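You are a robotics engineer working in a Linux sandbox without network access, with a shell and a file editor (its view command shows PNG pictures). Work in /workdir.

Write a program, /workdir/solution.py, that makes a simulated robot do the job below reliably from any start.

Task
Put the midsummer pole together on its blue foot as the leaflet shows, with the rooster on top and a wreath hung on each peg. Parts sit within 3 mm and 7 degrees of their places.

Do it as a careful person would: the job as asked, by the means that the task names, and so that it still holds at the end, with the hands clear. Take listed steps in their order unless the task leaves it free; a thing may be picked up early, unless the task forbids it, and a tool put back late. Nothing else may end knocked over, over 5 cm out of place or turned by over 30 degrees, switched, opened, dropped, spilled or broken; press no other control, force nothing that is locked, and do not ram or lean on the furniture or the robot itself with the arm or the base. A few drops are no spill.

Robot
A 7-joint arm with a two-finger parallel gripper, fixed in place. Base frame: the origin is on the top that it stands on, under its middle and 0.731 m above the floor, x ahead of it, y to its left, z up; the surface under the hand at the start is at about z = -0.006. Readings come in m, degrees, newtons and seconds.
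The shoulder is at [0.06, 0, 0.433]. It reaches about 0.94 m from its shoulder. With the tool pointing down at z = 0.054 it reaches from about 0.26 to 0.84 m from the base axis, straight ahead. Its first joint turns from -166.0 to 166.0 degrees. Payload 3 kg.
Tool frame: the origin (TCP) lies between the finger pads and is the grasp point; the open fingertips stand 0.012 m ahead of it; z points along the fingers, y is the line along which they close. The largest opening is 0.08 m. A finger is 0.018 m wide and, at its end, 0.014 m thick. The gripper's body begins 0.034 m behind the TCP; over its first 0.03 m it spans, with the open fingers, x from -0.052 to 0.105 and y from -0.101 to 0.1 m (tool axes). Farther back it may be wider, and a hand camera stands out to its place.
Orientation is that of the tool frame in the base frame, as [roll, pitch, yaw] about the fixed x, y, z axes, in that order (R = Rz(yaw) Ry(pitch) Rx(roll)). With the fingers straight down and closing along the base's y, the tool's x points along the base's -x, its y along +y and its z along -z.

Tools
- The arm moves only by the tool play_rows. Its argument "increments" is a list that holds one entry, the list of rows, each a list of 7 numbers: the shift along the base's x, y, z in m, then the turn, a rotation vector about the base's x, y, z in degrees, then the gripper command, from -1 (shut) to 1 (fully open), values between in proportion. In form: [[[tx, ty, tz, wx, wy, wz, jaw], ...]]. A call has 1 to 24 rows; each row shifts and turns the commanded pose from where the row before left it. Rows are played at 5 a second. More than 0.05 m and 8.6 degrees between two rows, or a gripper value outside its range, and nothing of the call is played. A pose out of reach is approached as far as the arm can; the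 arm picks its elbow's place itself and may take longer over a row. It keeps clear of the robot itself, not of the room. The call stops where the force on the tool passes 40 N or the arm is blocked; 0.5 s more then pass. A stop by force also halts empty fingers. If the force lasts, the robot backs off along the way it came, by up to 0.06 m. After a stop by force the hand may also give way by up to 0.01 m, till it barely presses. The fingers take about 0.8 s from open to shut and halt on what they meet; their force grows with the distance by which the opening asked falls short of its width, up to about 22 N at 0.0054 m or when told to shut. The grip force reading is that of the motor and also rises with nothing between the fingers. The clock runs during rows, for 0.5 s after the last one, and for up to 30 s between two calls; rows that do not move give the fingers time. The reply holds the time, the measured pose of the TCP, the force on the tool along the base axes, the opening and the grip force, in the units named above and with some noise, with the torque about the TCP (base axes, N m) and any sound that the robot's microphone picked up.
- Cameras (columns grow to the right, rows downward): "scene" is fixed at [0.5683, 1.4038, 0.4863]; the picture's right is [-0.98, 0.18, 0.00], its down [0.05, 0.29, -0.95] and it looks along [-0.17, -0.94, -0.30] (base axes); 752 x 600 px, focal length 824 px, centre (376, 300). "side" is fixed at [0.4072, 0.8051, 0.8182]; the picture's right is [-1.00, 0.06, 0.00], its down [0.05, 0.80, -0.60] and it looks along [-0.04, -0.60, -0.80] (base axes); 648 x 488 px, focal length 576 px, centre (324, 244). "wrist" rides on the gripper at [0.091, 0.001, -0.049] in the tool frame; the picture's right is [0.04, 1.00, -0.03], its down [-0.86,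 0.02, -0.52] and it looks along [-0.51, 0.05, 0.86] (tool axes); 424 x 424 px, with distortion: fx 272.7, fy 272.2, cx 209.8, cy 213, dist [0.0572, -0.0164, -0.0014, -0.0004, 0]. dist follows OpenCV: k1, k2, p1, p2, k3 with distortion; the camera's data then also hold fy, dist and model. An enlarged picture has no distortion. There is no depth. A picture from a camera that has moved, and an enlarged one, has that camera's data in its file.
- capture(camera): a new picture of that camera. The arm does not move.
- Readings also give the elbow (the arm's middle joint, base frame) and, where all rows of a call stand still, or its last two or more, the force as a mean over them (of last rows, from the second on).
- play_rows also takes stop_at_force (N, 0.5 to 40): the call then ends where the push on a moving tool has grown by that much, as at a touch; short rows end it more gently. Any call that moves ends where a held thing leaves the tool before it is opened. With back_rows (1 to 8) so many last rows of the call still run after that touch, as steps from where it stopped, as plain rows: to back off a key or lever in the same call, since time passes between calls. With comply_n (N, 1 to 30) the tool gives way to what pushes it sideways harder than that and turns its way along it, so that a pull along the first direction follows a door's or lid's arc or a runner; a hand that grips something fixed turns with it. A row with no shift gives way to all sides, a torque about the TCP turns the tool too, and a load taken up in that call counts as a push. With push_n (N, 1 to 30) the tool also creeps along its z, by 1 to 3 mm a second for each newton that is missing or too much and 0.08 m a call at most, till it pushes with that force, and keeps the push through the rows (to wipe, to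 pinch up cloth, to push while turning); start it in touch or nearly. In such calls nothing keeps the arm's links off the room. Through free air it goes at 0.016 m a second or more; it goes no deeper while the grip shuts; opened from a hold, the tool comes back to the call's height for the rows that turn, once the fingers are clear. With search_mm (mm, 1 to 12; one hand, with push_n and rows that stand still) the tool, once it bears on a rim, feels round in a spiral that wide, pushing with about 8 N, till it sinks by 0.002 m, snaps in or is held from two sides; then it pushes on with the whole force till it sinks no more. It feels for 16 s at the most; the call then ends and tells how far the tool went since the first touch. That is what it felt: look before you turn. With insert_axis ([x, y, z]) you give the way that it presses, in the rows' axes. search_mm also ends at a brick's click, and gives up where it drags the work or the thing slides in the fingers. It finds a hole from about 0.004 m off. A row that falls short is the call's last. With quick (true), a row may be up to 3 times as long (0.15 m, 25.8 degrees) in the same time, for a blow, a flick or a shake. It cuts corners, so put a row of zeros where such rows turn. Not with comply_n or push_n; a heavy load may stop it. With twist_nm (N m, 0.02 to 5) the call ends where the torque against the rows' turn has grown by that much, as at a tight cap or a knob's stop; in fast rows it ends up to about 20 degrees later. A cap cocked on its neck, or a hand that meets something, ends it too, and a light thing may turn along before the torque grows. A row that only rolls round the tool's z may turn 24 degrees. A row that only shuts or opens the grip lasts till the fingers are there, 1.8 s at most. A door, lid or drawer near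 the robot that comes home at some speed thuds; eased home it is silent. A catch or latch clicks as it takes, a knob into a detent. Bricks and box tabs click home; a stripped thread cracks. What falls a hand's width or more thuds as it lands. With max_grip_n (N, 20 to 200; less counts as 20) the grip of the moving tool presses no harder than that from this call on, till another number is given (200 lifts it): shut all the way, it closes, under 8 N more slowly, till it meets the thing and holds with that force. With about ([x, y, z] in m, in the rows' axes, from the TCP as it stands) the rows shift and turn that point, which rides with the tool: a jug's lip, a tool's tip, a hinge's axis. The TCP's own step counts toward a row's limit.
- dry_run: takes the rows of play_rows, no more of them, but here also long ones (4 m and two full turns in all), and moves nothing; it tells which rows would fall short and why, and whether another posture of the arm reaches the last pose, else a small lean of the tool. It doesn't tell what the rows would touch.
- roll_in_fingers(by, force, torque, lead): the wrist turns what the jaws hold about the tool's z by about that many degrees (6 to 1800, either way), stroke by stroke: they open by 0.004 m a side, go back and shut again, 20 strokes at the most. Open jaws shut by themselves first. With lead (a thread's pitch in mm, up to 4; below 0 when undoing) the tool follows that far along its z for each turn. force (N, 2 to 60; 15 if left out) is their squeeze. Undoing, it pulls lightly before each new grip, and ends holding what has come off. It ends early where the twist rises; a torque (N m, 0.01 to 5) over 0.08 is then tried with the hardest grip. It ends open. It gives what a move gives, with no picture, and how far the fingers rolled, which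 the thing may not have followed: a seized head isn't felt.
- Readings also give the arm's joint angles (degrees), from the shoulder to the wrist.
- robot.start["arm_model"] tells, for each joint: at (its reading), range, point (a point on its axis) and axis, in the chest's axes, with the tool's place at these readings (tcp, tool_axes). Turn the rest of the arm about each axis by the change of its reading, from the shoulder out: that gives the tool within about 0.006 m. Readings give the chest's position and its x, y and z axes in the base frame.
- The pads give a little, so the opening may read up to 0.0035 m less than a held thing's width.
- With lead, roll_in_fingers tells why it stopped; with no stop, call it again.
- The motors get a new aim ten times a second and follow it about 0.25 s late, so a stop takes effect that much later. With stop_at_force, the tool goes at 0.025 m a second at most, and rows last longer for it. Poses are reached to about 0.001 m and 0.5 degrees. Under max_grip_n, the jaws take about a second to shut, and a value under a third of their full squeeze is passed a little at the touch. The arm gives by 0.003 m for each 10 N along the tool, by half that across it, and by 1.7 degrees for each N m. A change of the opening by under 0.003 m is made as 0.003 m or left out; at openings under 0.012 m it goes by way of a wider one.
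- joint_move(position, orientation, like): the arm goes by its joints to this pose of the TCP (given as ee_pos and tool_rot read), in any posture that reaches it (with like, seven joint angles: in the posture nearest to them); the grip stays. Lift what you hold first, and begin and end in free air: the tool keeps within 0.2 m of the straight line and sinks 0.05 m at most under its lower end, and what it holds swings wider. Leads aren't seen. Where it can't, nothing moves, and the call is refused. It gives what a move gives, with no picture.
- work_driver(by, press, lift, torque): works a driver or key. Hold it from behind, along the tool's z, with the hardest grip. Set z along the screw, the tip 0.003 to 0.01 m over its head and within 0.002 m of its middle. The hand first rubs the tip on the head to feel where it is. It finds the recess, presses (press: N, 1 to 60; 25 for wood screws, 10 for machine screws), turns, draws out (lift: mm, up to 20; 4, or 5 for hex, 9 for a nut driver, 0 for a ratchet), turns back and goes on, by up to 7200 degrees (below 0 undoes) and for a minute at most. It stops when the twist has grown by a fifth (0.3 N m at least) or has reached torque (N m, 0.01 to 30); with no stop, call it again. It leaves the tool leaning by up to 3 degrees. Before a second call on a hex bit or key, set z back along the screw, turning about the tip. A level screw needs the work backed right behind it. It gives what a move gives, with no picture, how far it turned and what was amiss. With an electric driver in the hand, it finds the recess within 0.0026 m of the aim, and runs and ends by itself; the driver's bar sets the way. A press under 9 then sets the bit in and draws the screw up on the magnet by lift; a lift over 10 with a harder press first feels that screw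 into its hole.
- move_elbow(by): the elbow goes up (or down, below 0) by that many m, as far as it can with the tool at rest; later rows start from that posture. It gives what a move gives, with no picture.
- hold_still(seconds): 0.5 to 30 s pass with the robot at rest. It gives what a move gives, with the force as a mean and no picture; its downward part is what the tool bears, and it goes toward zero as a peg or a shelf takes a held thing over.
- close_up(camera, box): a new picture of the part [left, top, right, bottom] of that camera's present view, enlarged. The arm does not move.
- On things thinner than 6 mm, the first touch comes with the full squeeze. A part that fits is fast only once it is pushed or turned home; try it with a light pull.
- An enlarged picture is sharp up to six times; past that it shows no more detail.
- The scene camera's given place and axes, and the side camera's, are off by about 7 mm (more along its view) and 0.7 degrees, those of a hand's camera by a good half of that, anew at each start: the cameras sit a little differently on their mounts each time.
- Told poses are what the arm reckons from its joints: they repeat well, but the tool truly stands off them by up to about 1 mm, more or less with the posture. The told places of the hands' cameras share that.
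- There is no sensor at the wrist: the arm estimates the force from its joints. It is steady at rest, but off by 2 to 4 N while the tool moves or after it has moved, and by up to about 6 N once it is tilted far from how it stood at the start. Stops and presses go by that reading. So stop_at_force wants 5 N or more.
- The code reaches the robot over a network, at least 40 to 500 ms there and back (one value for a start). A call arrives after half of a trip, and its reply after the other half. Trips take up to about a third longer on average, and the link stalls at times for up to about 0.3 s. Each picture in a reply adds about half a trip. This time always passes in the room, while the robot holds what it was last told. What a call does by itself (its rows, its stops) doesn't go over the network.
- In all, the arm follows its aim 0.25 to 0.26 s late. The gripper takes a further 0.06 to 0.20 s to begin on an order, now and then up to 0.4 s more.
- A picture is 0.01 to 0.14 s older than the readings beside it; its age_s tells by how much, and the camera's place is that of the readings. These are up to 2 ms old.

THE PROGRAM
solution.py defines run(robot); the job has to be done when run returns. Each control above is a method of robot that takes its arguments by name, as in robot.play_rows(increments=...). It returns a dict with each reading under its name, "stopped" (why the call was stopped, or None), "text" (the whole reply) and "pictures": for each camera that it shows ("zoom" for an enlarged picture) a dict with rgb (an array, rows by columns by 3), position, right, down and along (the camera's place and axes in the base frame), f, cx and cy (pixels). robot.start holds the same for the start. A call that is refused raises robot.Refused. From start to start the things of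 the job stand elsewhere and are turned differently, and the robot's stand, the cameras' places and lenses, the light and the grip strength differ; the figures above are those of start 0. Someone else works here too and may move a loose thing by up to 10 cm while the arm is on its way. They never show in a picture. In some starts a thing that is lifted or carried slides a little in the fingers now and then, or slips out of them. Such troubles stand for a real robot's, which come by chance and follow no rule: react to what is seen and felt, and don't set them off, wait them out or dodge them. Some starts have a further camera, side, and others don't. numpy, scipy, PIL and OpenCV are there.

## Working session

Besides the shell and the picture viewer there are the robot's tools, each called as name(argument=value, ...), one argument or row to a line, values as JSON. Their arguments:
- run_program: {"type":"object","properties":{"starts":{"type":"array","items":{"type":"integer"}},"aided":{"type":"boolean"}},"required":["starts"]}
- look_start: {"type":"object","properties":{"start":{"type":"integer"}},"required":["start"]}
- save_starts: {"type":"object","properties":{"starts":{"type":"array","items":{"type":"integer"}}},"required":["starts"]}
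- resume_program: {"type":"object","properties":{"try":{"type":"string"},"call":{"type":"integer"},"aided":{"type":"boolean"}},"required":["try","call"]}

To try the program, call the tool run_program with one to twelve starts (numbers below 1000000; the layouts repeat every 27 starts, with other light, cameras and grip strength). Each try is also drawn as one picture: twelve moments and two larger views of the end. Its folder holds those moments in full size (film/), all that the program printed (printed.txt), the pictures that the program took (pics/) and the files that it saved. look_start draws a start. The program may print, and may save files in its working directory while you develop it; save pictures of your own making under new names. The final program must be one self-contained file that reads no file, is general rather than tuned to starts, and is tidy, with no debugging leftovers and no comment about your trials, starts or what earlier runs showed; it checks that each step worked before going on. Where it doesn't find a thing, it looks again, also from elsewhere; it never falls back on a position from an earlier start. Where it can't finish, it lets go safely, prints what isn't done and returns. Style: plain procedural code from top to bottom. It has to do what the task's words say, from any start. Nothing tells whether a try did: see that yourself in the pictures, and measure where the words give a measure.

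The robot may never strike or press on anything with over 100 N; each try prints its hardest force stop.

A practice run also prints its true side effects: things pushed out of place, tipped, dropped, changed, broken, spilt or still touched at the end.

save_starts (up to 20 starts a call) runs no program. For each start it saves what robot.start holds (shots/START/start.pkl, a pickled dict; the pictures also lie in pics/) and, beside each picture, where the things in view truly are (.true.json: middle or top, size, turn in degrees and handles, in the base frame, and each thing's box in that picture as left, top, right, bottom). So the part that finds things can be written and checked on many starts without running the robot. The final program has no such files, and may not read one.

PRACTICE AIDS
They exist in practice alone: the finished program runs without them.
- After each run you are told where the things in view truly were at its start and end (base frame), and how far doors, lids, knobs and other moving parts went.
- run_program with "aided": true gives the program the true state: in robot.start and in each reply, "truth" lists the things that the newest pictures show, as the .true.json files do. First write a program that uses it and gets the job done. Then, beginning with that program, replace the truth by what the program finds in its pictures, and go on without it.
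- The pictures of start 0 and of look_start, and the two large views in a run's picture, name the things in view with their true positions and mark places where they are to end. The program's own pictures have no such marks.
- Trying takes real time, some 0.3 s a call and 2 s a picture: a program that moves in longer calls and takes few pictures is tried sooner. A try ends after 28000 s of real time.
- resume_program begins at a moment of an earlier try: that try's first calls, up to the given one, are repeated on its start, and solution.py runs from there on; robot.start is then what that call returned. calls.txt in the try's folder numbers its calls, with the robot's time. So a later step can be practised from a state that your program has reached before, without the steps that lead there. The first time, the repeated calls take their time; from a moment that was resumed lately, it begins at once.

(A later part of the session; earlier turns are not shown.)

View /workdir/runs/053_start2772/film.png

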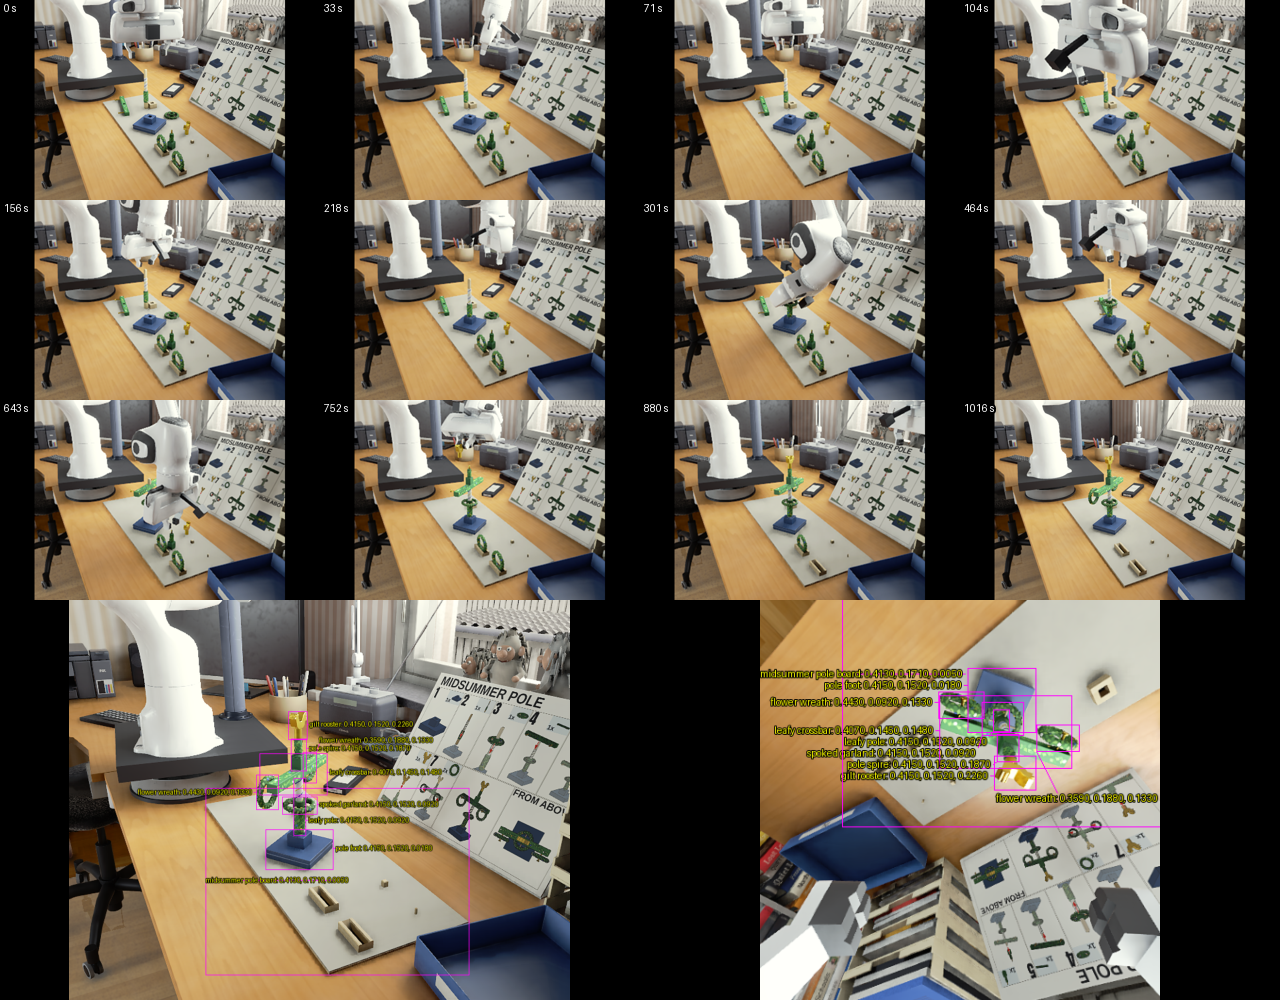

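```bash
cd /workdir && cp solution.py dev/final_053.py && cp -r src src_old53 && wc -l src/* && cat src/g_work.py
```

```text
  199 src/a_geometry.py
  139 src/b_vision.py
  286 src/c_arm.py
  199 src/d_look.py
  224 src/e_survey.py
  267 src/f_plan.py
  646 src/g_work.py
 1960 total


# ---------------------------------------------------------------- taking a part

# The turns about a part's own axis that a wide view doesn't tell apart.
SPINS = {"pole": range(0, 90, 18), "garland": range(0, 90, 10), "spire": range(0, 90, 18)}


def refit(w, name, pose, views):
    """Measure a loose part; if it then stands flat on the board or the desk, take it to do so exactly."""
    pose, shares = measure(w, name, pose, views, (5, 5, 4, 3, 3, 8), (2, 1))
    lean = np.degrees(np.cross(pose[:3, 2], UP))
    if np.linalg.norm(lean) < 3:
        upright = turned(pose, middle_of(name, pose), lean)
        height = skin_of(name, upright)[:, 2].min() - w["ground"]
        for level in (0, -BOARD_THICKNESS):
            if abs(height - level) < 0.002:
                return measure(w, name, frame(UP * (level - height)) @ upright, views, (3, 3, 0.4, 0.1, 0.1, 5), (2, 1))
    return pose, shares


def best_fit(w, name, likely, views, turns, spins, tilt):
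    """The pose that fits best when sought from each likely one, turned and spun in each of these ways."""
    guesses = [turned(pose, carry(pose, coloured_core(kind_of(name))[1]), turn) @ about("z", spin)
               for pose, turn, spin in product(likely, turns, spins)]
    trials = [measure(w, name, guess, views, (5, 5, 4, tilt, tilt, 8), (8, 4, 2, 1)) for guess in guesses]
    desk = w["ground"] - BOARD_THICKNESS
    pose = max(trials, key=lambda trial: trial[1].mean() - 20 * max(0, desk - skin_of(name, trial[0])[:, 2].min()))[0]
    return pose @ CROSSBAR_FLIP if name == "crossbar" and pose[2, 2] < -0.3 else pose


def fit_loose(w, name, views):
    """Fit a loose part as it would rest, and if that fails, as if it leant on something."""
    kind, rough = kind_of(name), w["poses"][name]
    spot, spins, turns = carry(rough, coloured_core(kind)[1])[:2], SPINS.get(kind, [0]), (UP * 0, UP * 180)
    likely = [rough] + [pose for _, pose in candidates(w, kind, views, [spot], RESTS[kind])]
    fit = refit(w, name, best_fit(w, name, likely if has_fallen(w, name) else [rough], views, turns, spins, 3), views)
    if fit[1].min() > 0.45:
        return fit
    leaning = best_fit(w, name, [fit[0], *likely], views, product((0, -30, 30), (0, -30, 30), [0]), [0], 15)
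    other = refit(w, name, best_fit(w, name, [leaning], views, turns, spins, 8), views)
    return other if other[1].mean() > fit[1].mean() + 0.08 else fit


def by_its_leaves(w, pose, views):
    """The crossbar's pose, turned over if need be: of its two faces with a hole, only the upper has leaves."""
    cameras = np.array([inverse(eye(w, view) @ pose)[:3, 3] for view in views])
    facing = cameras[:, 2] / np.linalg.norm(cameras, axis=1)
    view, upper = max(zip(views, facing), key=lambda entry: abs(entry[1]))
    grid = np.dstack(np.meshgrid(np.arange(-75, 75, 0.5), np.arange(-6.5, 7, 0.5), 2 * PEG_Z * (upper > 0))) * MM
    spots = pixels(view, carry(eye(w, view) @ pose, grid)).astype(np.float32)
    face = np.log(cv2.remap(view["rgb"], spots, None, cv2.INTER_LINEAR)[..., 1] + 10.0)
    fine, coarse = (cv2.GaussianBlur(face, (0, 0), size) for size in (1.2, 5))
    leafy = np.median(np.abs(fine - coarse)) > 0.018
    return pose if leafy == (upper > 0) else pose @ CROSSBAR_FLIP


def locate(w, name):
    """Measure a loose part closely from two sides, and what it may have fallen on; returns the views."""
    kind, rough, views = kind_of(name), w["poses"][name], []
    spot = middle_of(name, rough)[:2]
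    for _ in range(2):
        go_and_face(w, name, skin_of(name, rough), 0.24 if kind in ("pole", "crossbar") else 0.18, views)
        views.append(take_view(w, "wrist", skin_of(name, rough), 0.035 if has_fallen(w, name) else 0.014))
    pose, shares = fit_loose(w, name, views)
    if shares.min() < 0.33:
        w["decoys"] += [spot] * int(shares.mean() < 0.28)
        del w["poses"][name]
        raise Trouble(f"the {name} is not where it was seen")
    w["poses"][name] = by_its_leaves(w, pose, views) if name == "crossbar" and pose[2, 2] < 0.3 else pose
    for other in [other for other in w["poses"] if other not in (name, *w["stack"])]:
        if has_fallen(w, name) and apart(w["poses"][other], pose)[0] < 0.07:
            beside, shares = fit_loose(w, other, views)
            if shares.min() > 0.55:
                w["poses"][other] = beside
    return views


def look_again(w, name, views):
    """Add a view of a loose part from where the hand is, and make sure that it is still there."""
    old = w["poses"][name]
    views.append(take_view(w, "wrist", skin_of(name, old)))
    pose, shares = refit(w, name, old, views)
    if shares[-1] < 0.3:
        del w["poses"][name]
        raise Trouble(f"the {name} has been moved")
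    w["poses"][name] = pose
    return pose


def settle(w, goal):
    """Creep up on a pose till the readings say that the tool is there."""
    for _ in range(3):
        if within(tool_pose(w), goal, 0.3, 0.25):
            break
        glide(w, goal, 0.008)


def headroom(points):
    """How far points can rise, up to 5 cm, before they come near the overhang of the robot's stand."""
    low, high = STAND_POINTS.min(0) - 0.014, STAND_POINTS.max(0) + 0.014
    under = np.all((points[:, :2] > low[:2]) & (points[:, :2] < high[:2]), axis=1)
    return (low[2] - points[under, 2]).min(initial=0.05)


def way_out(w, name, upward):
    """The tool's poses by which a gripped part is lifted, and drawn out from under the stand if it lies there."""
    way, points = [tool_pose(w)], obstacles(w)
    way.append(frame(upward * headroom(skin_of(name, w["poses"][name]))) @ way[0])
    outside = [(-np.inf, way[1])]
    for distance, angle in product(np.arange(0, 0.12, 0.01), range(-90, 91, 15)):
        halfway, tool = (frame(about("z", angle)[:3, 0] * distance * share) @ way[1] for share in (0.5, 1))
        if headroom(skin_of(name, tool @ w["grip"])) == 0.05:
            if distance == 0:
                return way
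            stops = [(pose, posture(w, pose)) for pose in (halfway, tool, at(0, 0, 60) @ tool)]
            if all(joints is not None for _, joints in stops):
                outside.append((min(room(w, *stop, points) for stop in stops) - 0.1 * distance, tool))
    return way + [max(outside, key=lambda entry: entry[0])[1]]


def close_on(w, name, hold, width, rough=False):
    """Shut the fingers on a part, which they centre between them."""
    shut(w)
    if not (0.004 if rough else width - 0.0045) < w["reading"]["width"] < width + 0.0025:
        raise Trouble(f"the fingers did not get the {name} squarely")
    change = inverse(tool_pose(w)) @ w["poses"][name] @ hold
    centred = frame(change[:3, 3] * (1, 0, 1), turn_between(np.eye(4), change) * (0, 1, 0))
    w["grip"] = w["first grip"] = centred @ inverse(hold)
    w["held"], w["held width"], w["fumbles"] = name, w["reading"]["width"], 0


def grasp(w, name, plan, views):
    """Bring the fingers round a loose part, looking at it again on the way, and shut them."""
    hold = inverse(w["poses"][name]) @ plan["take"]
    clear = max(skin_of(name, w["poses"][name])[:, 2].max() + 0.012, w["ground"] + 0.035)
    rise = frame(plan["upward"] * min(0.05, clear - hand_heights(plan["take"], 0).min()))
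    opening = opening_for(plan["take"], plan["width"], obstacles(w, but=name))
    w["failed grips"].append(plan["take"])
    set_opening(w, max(opening, 0.04))
    travel(w, rise @ plan["take"], wary=inside_board(w, middle_of(name, w["poses"][name])) < 0.02)
    tool = look_again(w, name, views) @ hold
    set_opening(w, opening)
    glide(w, rise @ tool)
    try:
        if creep(w, tool):
            settle(w, look_again(w, name, views) @ hold)
        elif apart(tool_pose(w), tool)[0] > 2.5 * MM:
            raise Trouble(f"the hand met something on its way to the {name}")
        close_on(w, name, hold, plan["width"], rough="shift" in plan)
    except Trouble:
        set_opening(w, opening)
        glide(w, rise @ tool, 0.006)
        raise
    w["failed grips"].pop()


def lift(w, name, upward):
    """Lift the gripped part, and mark the holder that it leaves on the board."""
    if name not in ("garland", "crossbar", *w["picked"]):
        points = thinned(skin_of(name, w["poses"][name]), 5 * MM)
        points = points[points[:, 2] < w["ground"] + 0.02]
        w["fittings"] = np.vstack([w["fittings"], *[points + step for step in discs((0.008, 0), corners=6)]])
    way = w["picked"][name] = way_out(w, name, upward)
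    may_jam = name not in ("garland", "crossbar") and w["tries"].count(f"lift {name}") < 3
    if glide(w, way[1], 0.004, stop_at_force=7 if may_jam else 25):
        w["tries"].append(f"lift {name}")
        set_down(w, way[:2])
        raise Trouble(f"the {name} stuck when it was lifted")
    for tool in way[2:]:
        glide(w, tool, 0.006)


def set_down(w, way):
    """Set the held part down from the end of a way out, gone backward."""
    name = w["held"]
    for tool in way[-2::-1]:
        creep(w, tool)
    w["held"], w["poses"][name] = None, tool_pose(w) @ w["grip"]
    set_opening(w, released(w["held width"]))
    glide(w, way[1], 0.006)


def pick(w, name):
    """Grip a loose part so that it can be put on, and lift it; one that lies too awkwardly is moved first."""
    views = locate(w, name)
    plan = plan_grip(w, name)
    if plan["cost"] == np.inf:
        plan = plan_shift(w, name)
    if plan["cost"] == np.inf:
        del w["poses"][name]
        raise Trouble(f"there is no way to grip the {name}")
    grip, w["turn"] = inverse(plan["take"]) @ w["poses"][name], None
    grasp(w, name, plan, views)
    if "shift" in plan:
        lift(w, name, plan["upward"])
        way = [frame(UP * rise) @ plan["shift"] @ w["picked"][name][0] for rise in (0, 0.05)]
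        travel(w, way[-1])
        set_down(w, way)
        raise Trouble(f"the {name} had to be laid handier")
    w["turn"] = inverse(seat_of(w, name) @ way_in(name)[-1]) @ plan["put"] @ grip
    lift(w, name, UP)


def put_back(w):
    """Set the held part down where it was taken from, to take it another way next time."""
    way = w["picked"][w["held"]]
    w["failed grips"].append(way[0] if w["turn"] is None else tool_for(w, w["held"], way_in(w["held"])[-1]))
    travel(w, way[-1])
    set_down(w, way)


def take_off(w, name):
    """Grip a part that sits badly and draw it off again."""
    hold, width = plan_regrip(w, name)
    tool, miss = w["poses"][name] @ hold, (inverse(place_of(w, name)) @ w["poses"][name])[2, 3] / MM
    set_opening(w, width + 0.01)
    travel(w, tool @ at(0, 0, -45))
    try:
        creep(w, tool @ at(0, 0, -15))
        view = take_view(w, "wrist", skin_of(name, w["poses"][name]))
        w["poses"][name] = measure(w, name, w["poses"][name], [view], (1, 1, 1, 0.5, 0.5, 0.5))[0]
        creep(w, w["poses"][name] @ hold)
        close_on(w, name, hold, width)
    except Trouble:
        set_opening(w, width + 0.01)
        glide(w, tool @ at(0, 0, -45), 0.006)
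        raise
    w["stack"].remove(name)
    w["turn"] = np.eye(4)
    if kind_of(name) == "wreath":
        glide(w, tool_for(w, name, way_in(name)[1]), 0.003)
        sight(w, name)
        settle(w, tool_for(w, name, way_in(name)[1]))
        if w["tries"].count(name) % 2 == 0:  # after two misses along the peg, aim against them
            w["turn"] = at(0, 0, -0.6 * np.clip(miss, -3, 3))
    shift = (seat_of(w, name) @ clear_of_seat(name) - tool_pose(w) @ w["grip"])[:3, 3]
    glide(w, frame(shift) @ tool_pose(w), 0.003)


# ---------------------------------------------------------------- lining it up

# How far (degrees) a part that is held by round faces may have tipped, and spun about its own axis.
ROUND = {"pole": (0.2, 2), "garland": (1.5, 5), "spire": (0.2, 2), "rooster": (2.5, 2), "wreath": (2.5, 0.1)}
# How a part may have slid between the pads: along x and z (mm), and about y (degrees).
SLIDES = [at(x, 0, z) @ about("y", angle) for x, z, angle in product((0, -6, 6), (0, -6, 6), (0, -12, 12))]


def fit_stack(w, views, start, spread, reaches):
    """Fit the foot and what is on it to one view or two, from the given poses on.

    spread: the foot's shift (3) and turn, the pole's lean (2), the crossbar's tilt and turn, and the
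    shift (3) and roll of the first of two cameras. Returns that camera's correction, and how well each view fits.
    """
    w["poses"].update(start)
    foot = start["foot"]
    entries = [{**with_others(w, view, name), "name": name, "eye": eye(w, view), "off": view is not views[-1]}
               for name in start for view in views]

    def fitted(x, name):
        sways = kind_of(name) in ("crossbar", "wreath")
        pose = turned(inverse(foot) @ start[name], UP * 0.15, np.r_[0, x[6:8]] * sways)
        pose = turned(pose, SEATS["pole"][1][:3, 3], np.r_[x[4:6], 0] * (name != "foot"))
        return foot @ frame(x[:3] * MM, UP * x[3]) @ pose

    def slack(x):
        return frame(x[8:11] * MM, UP * x[11])

    x, shares = fit_outline(entries, lambda x, entry: slack(x * entry["off"]) @ entry["eye"] @ fitted(x, entry["name"]),
                            spread, reaches)
    shares = shares.reshape(-1, len(views)).max(0)
    if shares[-1] > 0 and shares.max() < 0.55:
        raise FootMoved("the foot is not where it was")
    w["poses"].update({name: fitted(x, name) for name in start})
    return inverse(slack(x)), shares


def sight_stack(w, name, views):
    """Correct the seat by the hand's camera and the fixed camera by the seat, or drop its view if that is blocked."""
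    start = {other: w["inspected"][other] for other in w["stack"]}
    sway, reaches = (1, (8, 5, 3, 2, 1, 1)) if kind_of(name) == "wreath" else (0.25, (5, 3, 2, 1, 1))
    spread = [1, 1, 0.5, 0.3] + [sway] * 4 + [2.5, 2.5, 0.5, 0.2]
    fix, shares = fit_stack(w, views, start, spread, reaches)
    if shares[0] >= 0.55:
        w["fixes"]["scene"] = w["fixes"]["scene"] @ fix
    else:
        del views[0]
        fit_stack(w, views, start, spread, reaches)


def held_by_flats(w):
    flats = {"pole": w["held width"] < 0.01, "crossbar": True, "rooster": abs(w["grip"][1, 1]) > 0.9}
    return flats.get(w["held"], False)


def sight_grip(w, name, views):
    """Measure how the held part sits between the pads."""
    entries = [{**with_others(w, view, name), "eye": eye(w, view) @ view["tool"]} for view in views]
    tip, spin = (0.2, 0.5) if held_by_flats(w) else ROUND[kind_of(name)]
    guesses = [slide @ w["first grip"] for slide in SLIDES]
    guesses += [w["first grip"] @ about("z", times * spin) for times in (-4, -2, 2, 4)]
    trials = []
    for guess in guesses:
        def grip(x):
            return frame(x[:3] * MM, x[3:6]) @ guess @ about("z", x[6])

        x, shares = fit_outline(entries, lambda x, entry: entry["eye"] @ grip(x),
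                                (1.5, 0.3, 1.5, tip, 2, tip, spin), (5, 3, 2, 1, 1))
        edge_on = kind_of(name) == "wreath" and w["held width"] < 0.02 and not shares[:-1].any()
        head_start = 0 if trials else 0.3 if edge_on else 0.08
        trials.append((shares[-1] + 0.5 * shares[:-1].sum() + head_start, shares, grip(x)))
        if len(trials) == 1 and shares[-1] > 0.65 and np.abs(x[:6]).max() < 2.5:
            break
    best = max(trials, key=lambda trial: trial[0])
    if best[1][-1] < 0.35 and best[1].mean() < 0.45:
        raise Trouble(f"the {name} is askew in the fingers")
    w["grip"] = best[2]
    if best is not trials[0]:
        w["first grip"] = best[2]


def joint_views(w, name):
    """Pictures of the held part and of the place where it meets its seat."""
    bounds = ((-18, 18), (-18, 18), (-35, 25)) if SEATS[name][2] else ((-28, 28), (-30, 18), (-20, 35))
    joint = carry(seat_of(w, name) @ at(0, 0, SEATS[name][2]), block(*bounds) * MM)
    points = np.vstack([joint, skin_of(name, tool_pose(w) @ w["grip"])])
    return [take_view(w, camera, points) for camera in w["cameras"]]


def sight(w, name):
    """Measure the seat and the held part; once more if that has slid and so hides other things."""
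    views = joint_views(w, name)
    for _ in range(2):
        before = w["grip"]
        try:
            sight_stack(w, name, views)
        except FootMoved:
            sight_grip(w, name, views)
            sight_stack(w, name, views)
        sight_grip(w, name, views)
        if within(before, w["grip"], 3, 4):
            break


def tool_for(w, name, stage):
    """The tool's pose that has the held part at a stage of its way in."""
    return seat_of(w, name) @ stage @ w["turn"] @ inverse(w["grip"])


def line_up(w, name):
    """Bring the held part to just before its seat, measuring both till they are in line."""
    entry, clear = way_in(name)[0], clear_of_seat(name)
    over, hides_seat = tool_for(w, name, clear), kind_of(name) not in ("garland", "wreath")
    besides = [frame(over[:3, 1] * (aside, aside, 0)) @ over for aside in (0.035, -0.035) if hides_seat]
    travel(w, next((tool for tool in besides if route_to(w, tool)), over))
    sight(w, name)
    glide(w, tool_for(w, name, clear), 0.01)
    for allowed in (1.3, 1.5, 2, 2.5):
        settle(w, tool_for(w, name, entry))
        sight(w, name)
        if apart(tool_pose(w) @ w["grip"], tool_for(w, name, entry) @ w["grip"])[0] < allowed * MM:
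            return settle(w, tool_for(w, name, entry))
    glide(w, tool_for(w, name, clear), 0.004)
    raise FootMoved(f"the {name} could not be lined up")


# ---------------------------------------------------------------- putting it on

# Where (mm) to try next when a part catches on an edge.
NUDGES = [(0, 0)] * 2 + [*discs((0.6, 0), corners=6)[:, :2], *discs((1.2, 0), corners=8)[:, :2]]


def short_of_seat(w, name):
    """How far (mm) the held part still is above its place."""
    return (inverse(seat_of(w, name)) @ tool_pose(w) @ w["grip"])[2, 3] / MM


def ease_down(w, name, height, stride):
    """Lower the held part to a height (mm) over its place, or onto that; tells whether it got there."""
    for nudge in NUDGES:
        goal = frame(UP * (height - short_of_seat(w, name)) * MM) @ tool_pose(w)
        if not glide(w, goal, stride * MM, stop_at_force=6.5):
            return height > 0
        caught = short_of_seat(w, name)
        if caught < 2.5:
            return True
        glide(w, tool_for(w, name, at(0, 0, caught + 2)), MM)
        if not any(nudge):
            sight(w, name)
        settle(w, tool_for(w, name, at(*nudge, caught + 2)))
    return False


def slide_on(w, name):
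    """Lower the held part onto its seat, slowly past each edge, and press it home."""
    depth = SEATS[name][2]
    on = ease_down(w, name, depth - 4, 0.8)
    if on and name == "garland" and ease_down(w, name, SHOULDER_OF_POLE + 4, 2.5):
        sight(w, name)
        settle(w, tool_for(w, name, at(0, 0, SHOULDER_OF_POLE + 4)))
        if not ease_down(w, name, SHOULDER_OF_POLE - 3, 0.8):
            return
    if not (on and ease_down(w, name, 3, 2.5) and ease_down(w, name, -5, 0.8)):
        glide(w, tool_for(w, name, clear_of_seat(name)), 0.004)
        raise FootMoved(f"the {name} did not go on")
    play(w, [(0, 0, -MM, 0, 0, 0)] * 4 + [np.zeros(6)] * 2 + [(0, 0, 1.8 * MM, 0, 0, 0)] * 2)


def hang(w, name):
    """Pass the held wreath over its peg's head and lower it onto the peg."""
    for stage in way_in(name)[1:]:
        glide(w, tool_for(w, name, stage), 0.003)
    settle(w, tool_for(w, name, way_in(name)[-1]))


def let_go(w):
    name, w["held"] = w["held"], None
    w["poses"][name] = tool_pose(w) @ w["grip"]
    w["stack"].append(name)
    w["checked"] = []
    set_opening(w, released(w["held width"]))
    glide(w, tool_pose(w) @ at(0, 0, -45), 0.006)


# ---------------------------------------------------------------- checking the work

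# How far each part may be from its place: sideways and up (mm), tilted and turned (degrees).
PLAY = {"pole": (0.5, 0.3, 0.15, 0.3), "garland": (1, 1, 1, 4), "crossbar": (1, 1, 0.7, 3),
        "spire": (0.7, 1, 0.3, 3), "rooster": (1, 1, 1, 5), "wreath": (3, 2, 3, 5)}


def place_of(w, name):
    return seat_of(w, name) @ RESTS[kind_of(name)][0][0]


def misplacement(w, name):
    """How far (mm and degrees) a part is from its place."""
    pose = inverse(place_of(w, name)) @ w["poses"][name]
    if kind_of(name) == "wreath":
        return np.linalg.norm(pose[:3, 3]) / MM, np.degrees(np.arccos(min(1, abs(pose[2, 2]))))
    return np.linalg.norm(pose[:3, 3]) / MM, min(apart(pose, turn)[1] for turn in ALIKE[name])


def off_plumb(w, name):
    """How far (mm) a part is from where it would be if all under it were just in place."""
    exact = {**w, "poses": dict(w["poses"])}
    stack_up(exact)
    return np.linalg.norm(middle_of(name, w["poses"][name]) - middle_of(name, exact["poses"][name])) / MM


def sits_well(w, name):
    """Whether a part is within the tolerance: well within it, unless it has been put on anew twice."""
    distance, angle = misplacement(w, name)
    if ("first wreath" in w["stack"]) != ("second wreath" in w["stack"]):  # the pole leans till both hang
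        return distance < 4 and angle < 6
    if w["tries"].count(name) >= 2:
        return distance < 3 and angle < 7
    adds_up = kind_of(name) == "wreath" and off_plumb(w, name) > 2.6
    return distance < (1.5 if adds_up else 2.5) and angle < 5


def wrong_ways(name):
    """How a part may have come to sit on its seat, other than as it should."""
    if kind_of(name) == "wreath":
        return [at(0, y, 0) @ about("z", angle) @ about("x", 90) for y, angle in product((-6, 3), (0, -20, 20))]
    spins = {"garland": range(10, 90, 10), "rooster": range(15, 360, 15)}.get(name, [])
    return [at(0, 0, z) for z in range(5, SEATS[name][2] + 3, 5)] + [about("z", angle) for angle in spins]


def stack_up(w):
    """Take all that is on the foot to be just in its place."""
    for name in w["stack"][1:]:
        w["poses"][name] = place_of(w, name)


def inspect(w, name):
    """Look at a part on the foot from two sides and measure all that are on it; tells how well each fits."""
    own, views = skin_of(name, w["poses"][name]), []
    whole = np.vstack([skin_of(other, w["poses"][other]) for other in w["stack"]])
    for _ in range(2):
        go_and_face(w, name, own, 0.22, views)
        if not views and not w["held"]:
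            set_opening(w, 0.08)
        views += [take_view(w, "wrist", points, 0.012) for points in (whole, own)]
    stack_up(w)
    start, seen = {other: w["poses"][other] for other in w["stack"]}, {}
    fix, shares = fit_stack(w, views[::2], start, (3, 3, 0.3, 2, 1, 1, 1, 1, 0.8, 0.8, 0.8, 0.1), (8, 5, 3, 2, 1, 1))
    if shares.min() < 0.45:
        raise FootMoved("the foot was moved between two looks")
    for view in views[:2]:
        view["told"] = view["told"] @ fix
    for other in w["stack"][1:]:
        aside, up, tilt, turn = PLAY[kind_of(other)]
        pictures, spread = views[other == name::2], (aside, aside, up, tilt, tilt, turn)
        trials = [measure(w, other, w["poses"][other], pictures, spread)]
        if other == name and (name in ("garland", "rooster") or trials[0][1].mean() < 0.55):
            trials += [measure(w, name, seat_of(w, name) @ way, pictures, spread) for way in wrong_ways(name)]
        if other != "pole" or name == "pole":
            best = max(trials, key=lambda trial: trial[1].mean() + 0.04 * (trial is trials[0]))
            w["poses"][other], seen[other] = best
    if name == "crossbar":
        w["poses"][name] = by_its_leaves(w, w["poses"][name], views[1::2])
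    w["inspected"] = dict(w["poses"])
    return seen


def inspect_all(w):
    """Measure anew how the foot stands and how the pole leans."""
    inspect(w, "spire" if "spire" in w["stack"] else "foot")


def crooked_parts(w):
    """The parts that have made too much use of their play; the pole's lean shows at the rooster."""
    faults = {"crossbar": misplacement(w, "crossbar")[1] / 2, "pole": off_plumb(w, "rooster") / 2.2}
    return [name for name, fault in faults.items() if fault > 1 + 0.12 * w["tries"].count(f"straighten {name}")]


def straighten(w, name):
    """Grip a part where it is and square it up, together with the pole under it."""
    hold, width = plan_regrip(w, name)
    tool = w["poses"][name] @ hold
    opening = width + np.clip(hand_gaps(tool, width, obstacles(w, but=name))[0], 0.01, 0.02)
    set_opening(w, opening)
    travel(w, tool @ at(0, 0, -45))
    w["checked"] = []
    if creep(w, tool):
        shut(w)
        stack_up(w)
        glide(w, w["poses"][name] @ hold, MM)
        settle(w, w["poses"][name] @ hold)
        set_opening(w, opening)
    glide(w, tool_pose(w) @ at(0, 0, -45), 0.006)


def check(w, name):
    """Make sure that a part sits as it should, and that the loose ones on top still do."""
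    seen = inspect(w, name)
    w["checked"].append(name)
    for other in [other for other in w["done"][4:] if other not in w["checked"]]:
        if seen[other].max() > 0 and not (seen[other].max() > 0.4 and sits_well(w, other)):
            w["done"].remove(other)
    if seen[name].mean() < 0.4:
        w["stack"].remove(name)
        del w["poses"][name], w["done"][-1:]  # the part before it is then checked once more
        raise Trouble(f"the {name} is not on its seat")
    if not sits_well(w, name):
        w["tries"].append(name)
        take_off(w, name)
        inspect_all(w)  # without its weight, the rest may lean another way
        raise Trouble(f"the {name} did not sit well")
    w["crooked"] = crooked_parts(w) if len(w["done"]) == len(SEATS) - 1 else []
    for part in w["crooked"]:
        if w["tries"].count(f"straighten {part}") < 3:
            w["tries"].append(f"straighten {part}")
            straighten(w, "rooster" if part == "pole" else part)
            raise Trouble(f"the {part} was not straight")
    w["done"].append(name)
    w["failed grips"] = []


# ---------------------------------------------------------------- the job

def mount(w, name):
    """Put one part on, going on from wherever it is now, and check the result."""
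    over_seat = name in w["picked"] and np.linalg.norm((tool_pose(w) @ w["grip"] - seat_of(w, name))[:2, 3]) < 0.01
    if name not in w["poses"] and not over_seat:
        take_stock(w)
    if name not in w["poses"]:  # it may have slipped onto its seat
        if name not in w["picked"]:
            raise Trouble(f"the {name} was not found")
        w["poses"][name] = place_of(w, name)
        w["stack"].append(name)
    if name not in w["stack"]:
        if not w["held"]:
            if name == "crossbar":
                choose_facing(w)
            w["inspected"] = dict(w["poses"])
            pick(w, name)
        line_up(w, name)
        (slide_on if SEATS[name][2] else hang)(w, name)
        let_go(w)
    check(w, name)


def find_foot_again(w):
    """Follow the foot, with what stands on it, to where it has been moved."""
    glide(w, above(w, tool_pose(w), SAFE_HEIGHT), 0.02)
    views = []
    for _ in range(3):
        go_and_face(w, "foot", w["poses"]["foot"][None, :3, 3], 0.42, views)
        views.append(take_view(w, "wrist"))
    follow_foot(w, views)
    inspect_all(w)


def next_step(w):
    if not w["cameras"]:
        get_bearings(w)
    elif w["foot lost"]:
        find_foot_again(w)
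        w["foot lost"] = False
    elif w["held"] and (w["fumbles"] >= 3 or w["turn"] is None):
        put_back(w)
    else:
        mount(w, w["held"] or next(name for name in SEATS if name not in w["done"]))


def withdraw(w):
    """Set down what is still held and take the hand up, clear of the work."""
    try:
        if w["held"]:
            put_back(w)
        travel(w, above(w, tool_pose(w), SAFE_HEIGHT + 0.09))
    except Trouble:
        if w["held"]:
            w["held"] = None
            creep(w, frame(UP * (w["ground"] - tool_pose(w)[2, 3])) @ tool_pose(w))
            set_opening(w, released(w["held width"]))
        glide(w, above(w, tool_pose(w), SAFE_HEIGHT), 0.01)


def new_world(robot):
    """All that the program knows, as it stands at the start."""
    start = robot.start
    return {"robot": robot, "reading": start, "opening": 0.08, "chance": np.random.default_rng(0),
            "mount": inverse(pose_read(start)) @ told_pose(start["pictures"]["wrist"]),
            "fixes": {"scene": np.eye(4), "wrist": np.eye(4)}, "cameras": [],
            "leaflet": np.zeros((0, 3)), "tray": np.zeros((0, 3)), "touched": np.zeros((0, 3)),
            "ground": 0.0, "poses": {}, "held": None, "stack": ["foot"], "done": [], "checked": [], "crooked": [],
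            "picked": {}, "tries": [], "decoys": [], "failed grips": [], "fumbles": 0, "foot lost": False}


def run(robot):
    w, troubles = new_world(robot), 0
    while len(w["done"]) < len(SEATS) and troubles < 20:
        try:
            next_step(w)
        except (Trouble, robot.Refused) as trouble:
            print(f"Trying again: {trouble}.")
            troubles += 1
            w["foot lost"] |= isinstance(trouble, FootMoved)
            w["fumbles"] += 1
    withdraw(w)
    amiss = [f"the {name} is not in its place" for name in SEATS if name not in w["done"]]
    amiss += [f"the {name} is not quite straight" for name in w["crooked"]]
    print(f"Not done: {', '.join(amiss)}." if amiss else "The midsummer pole is put together.")
```

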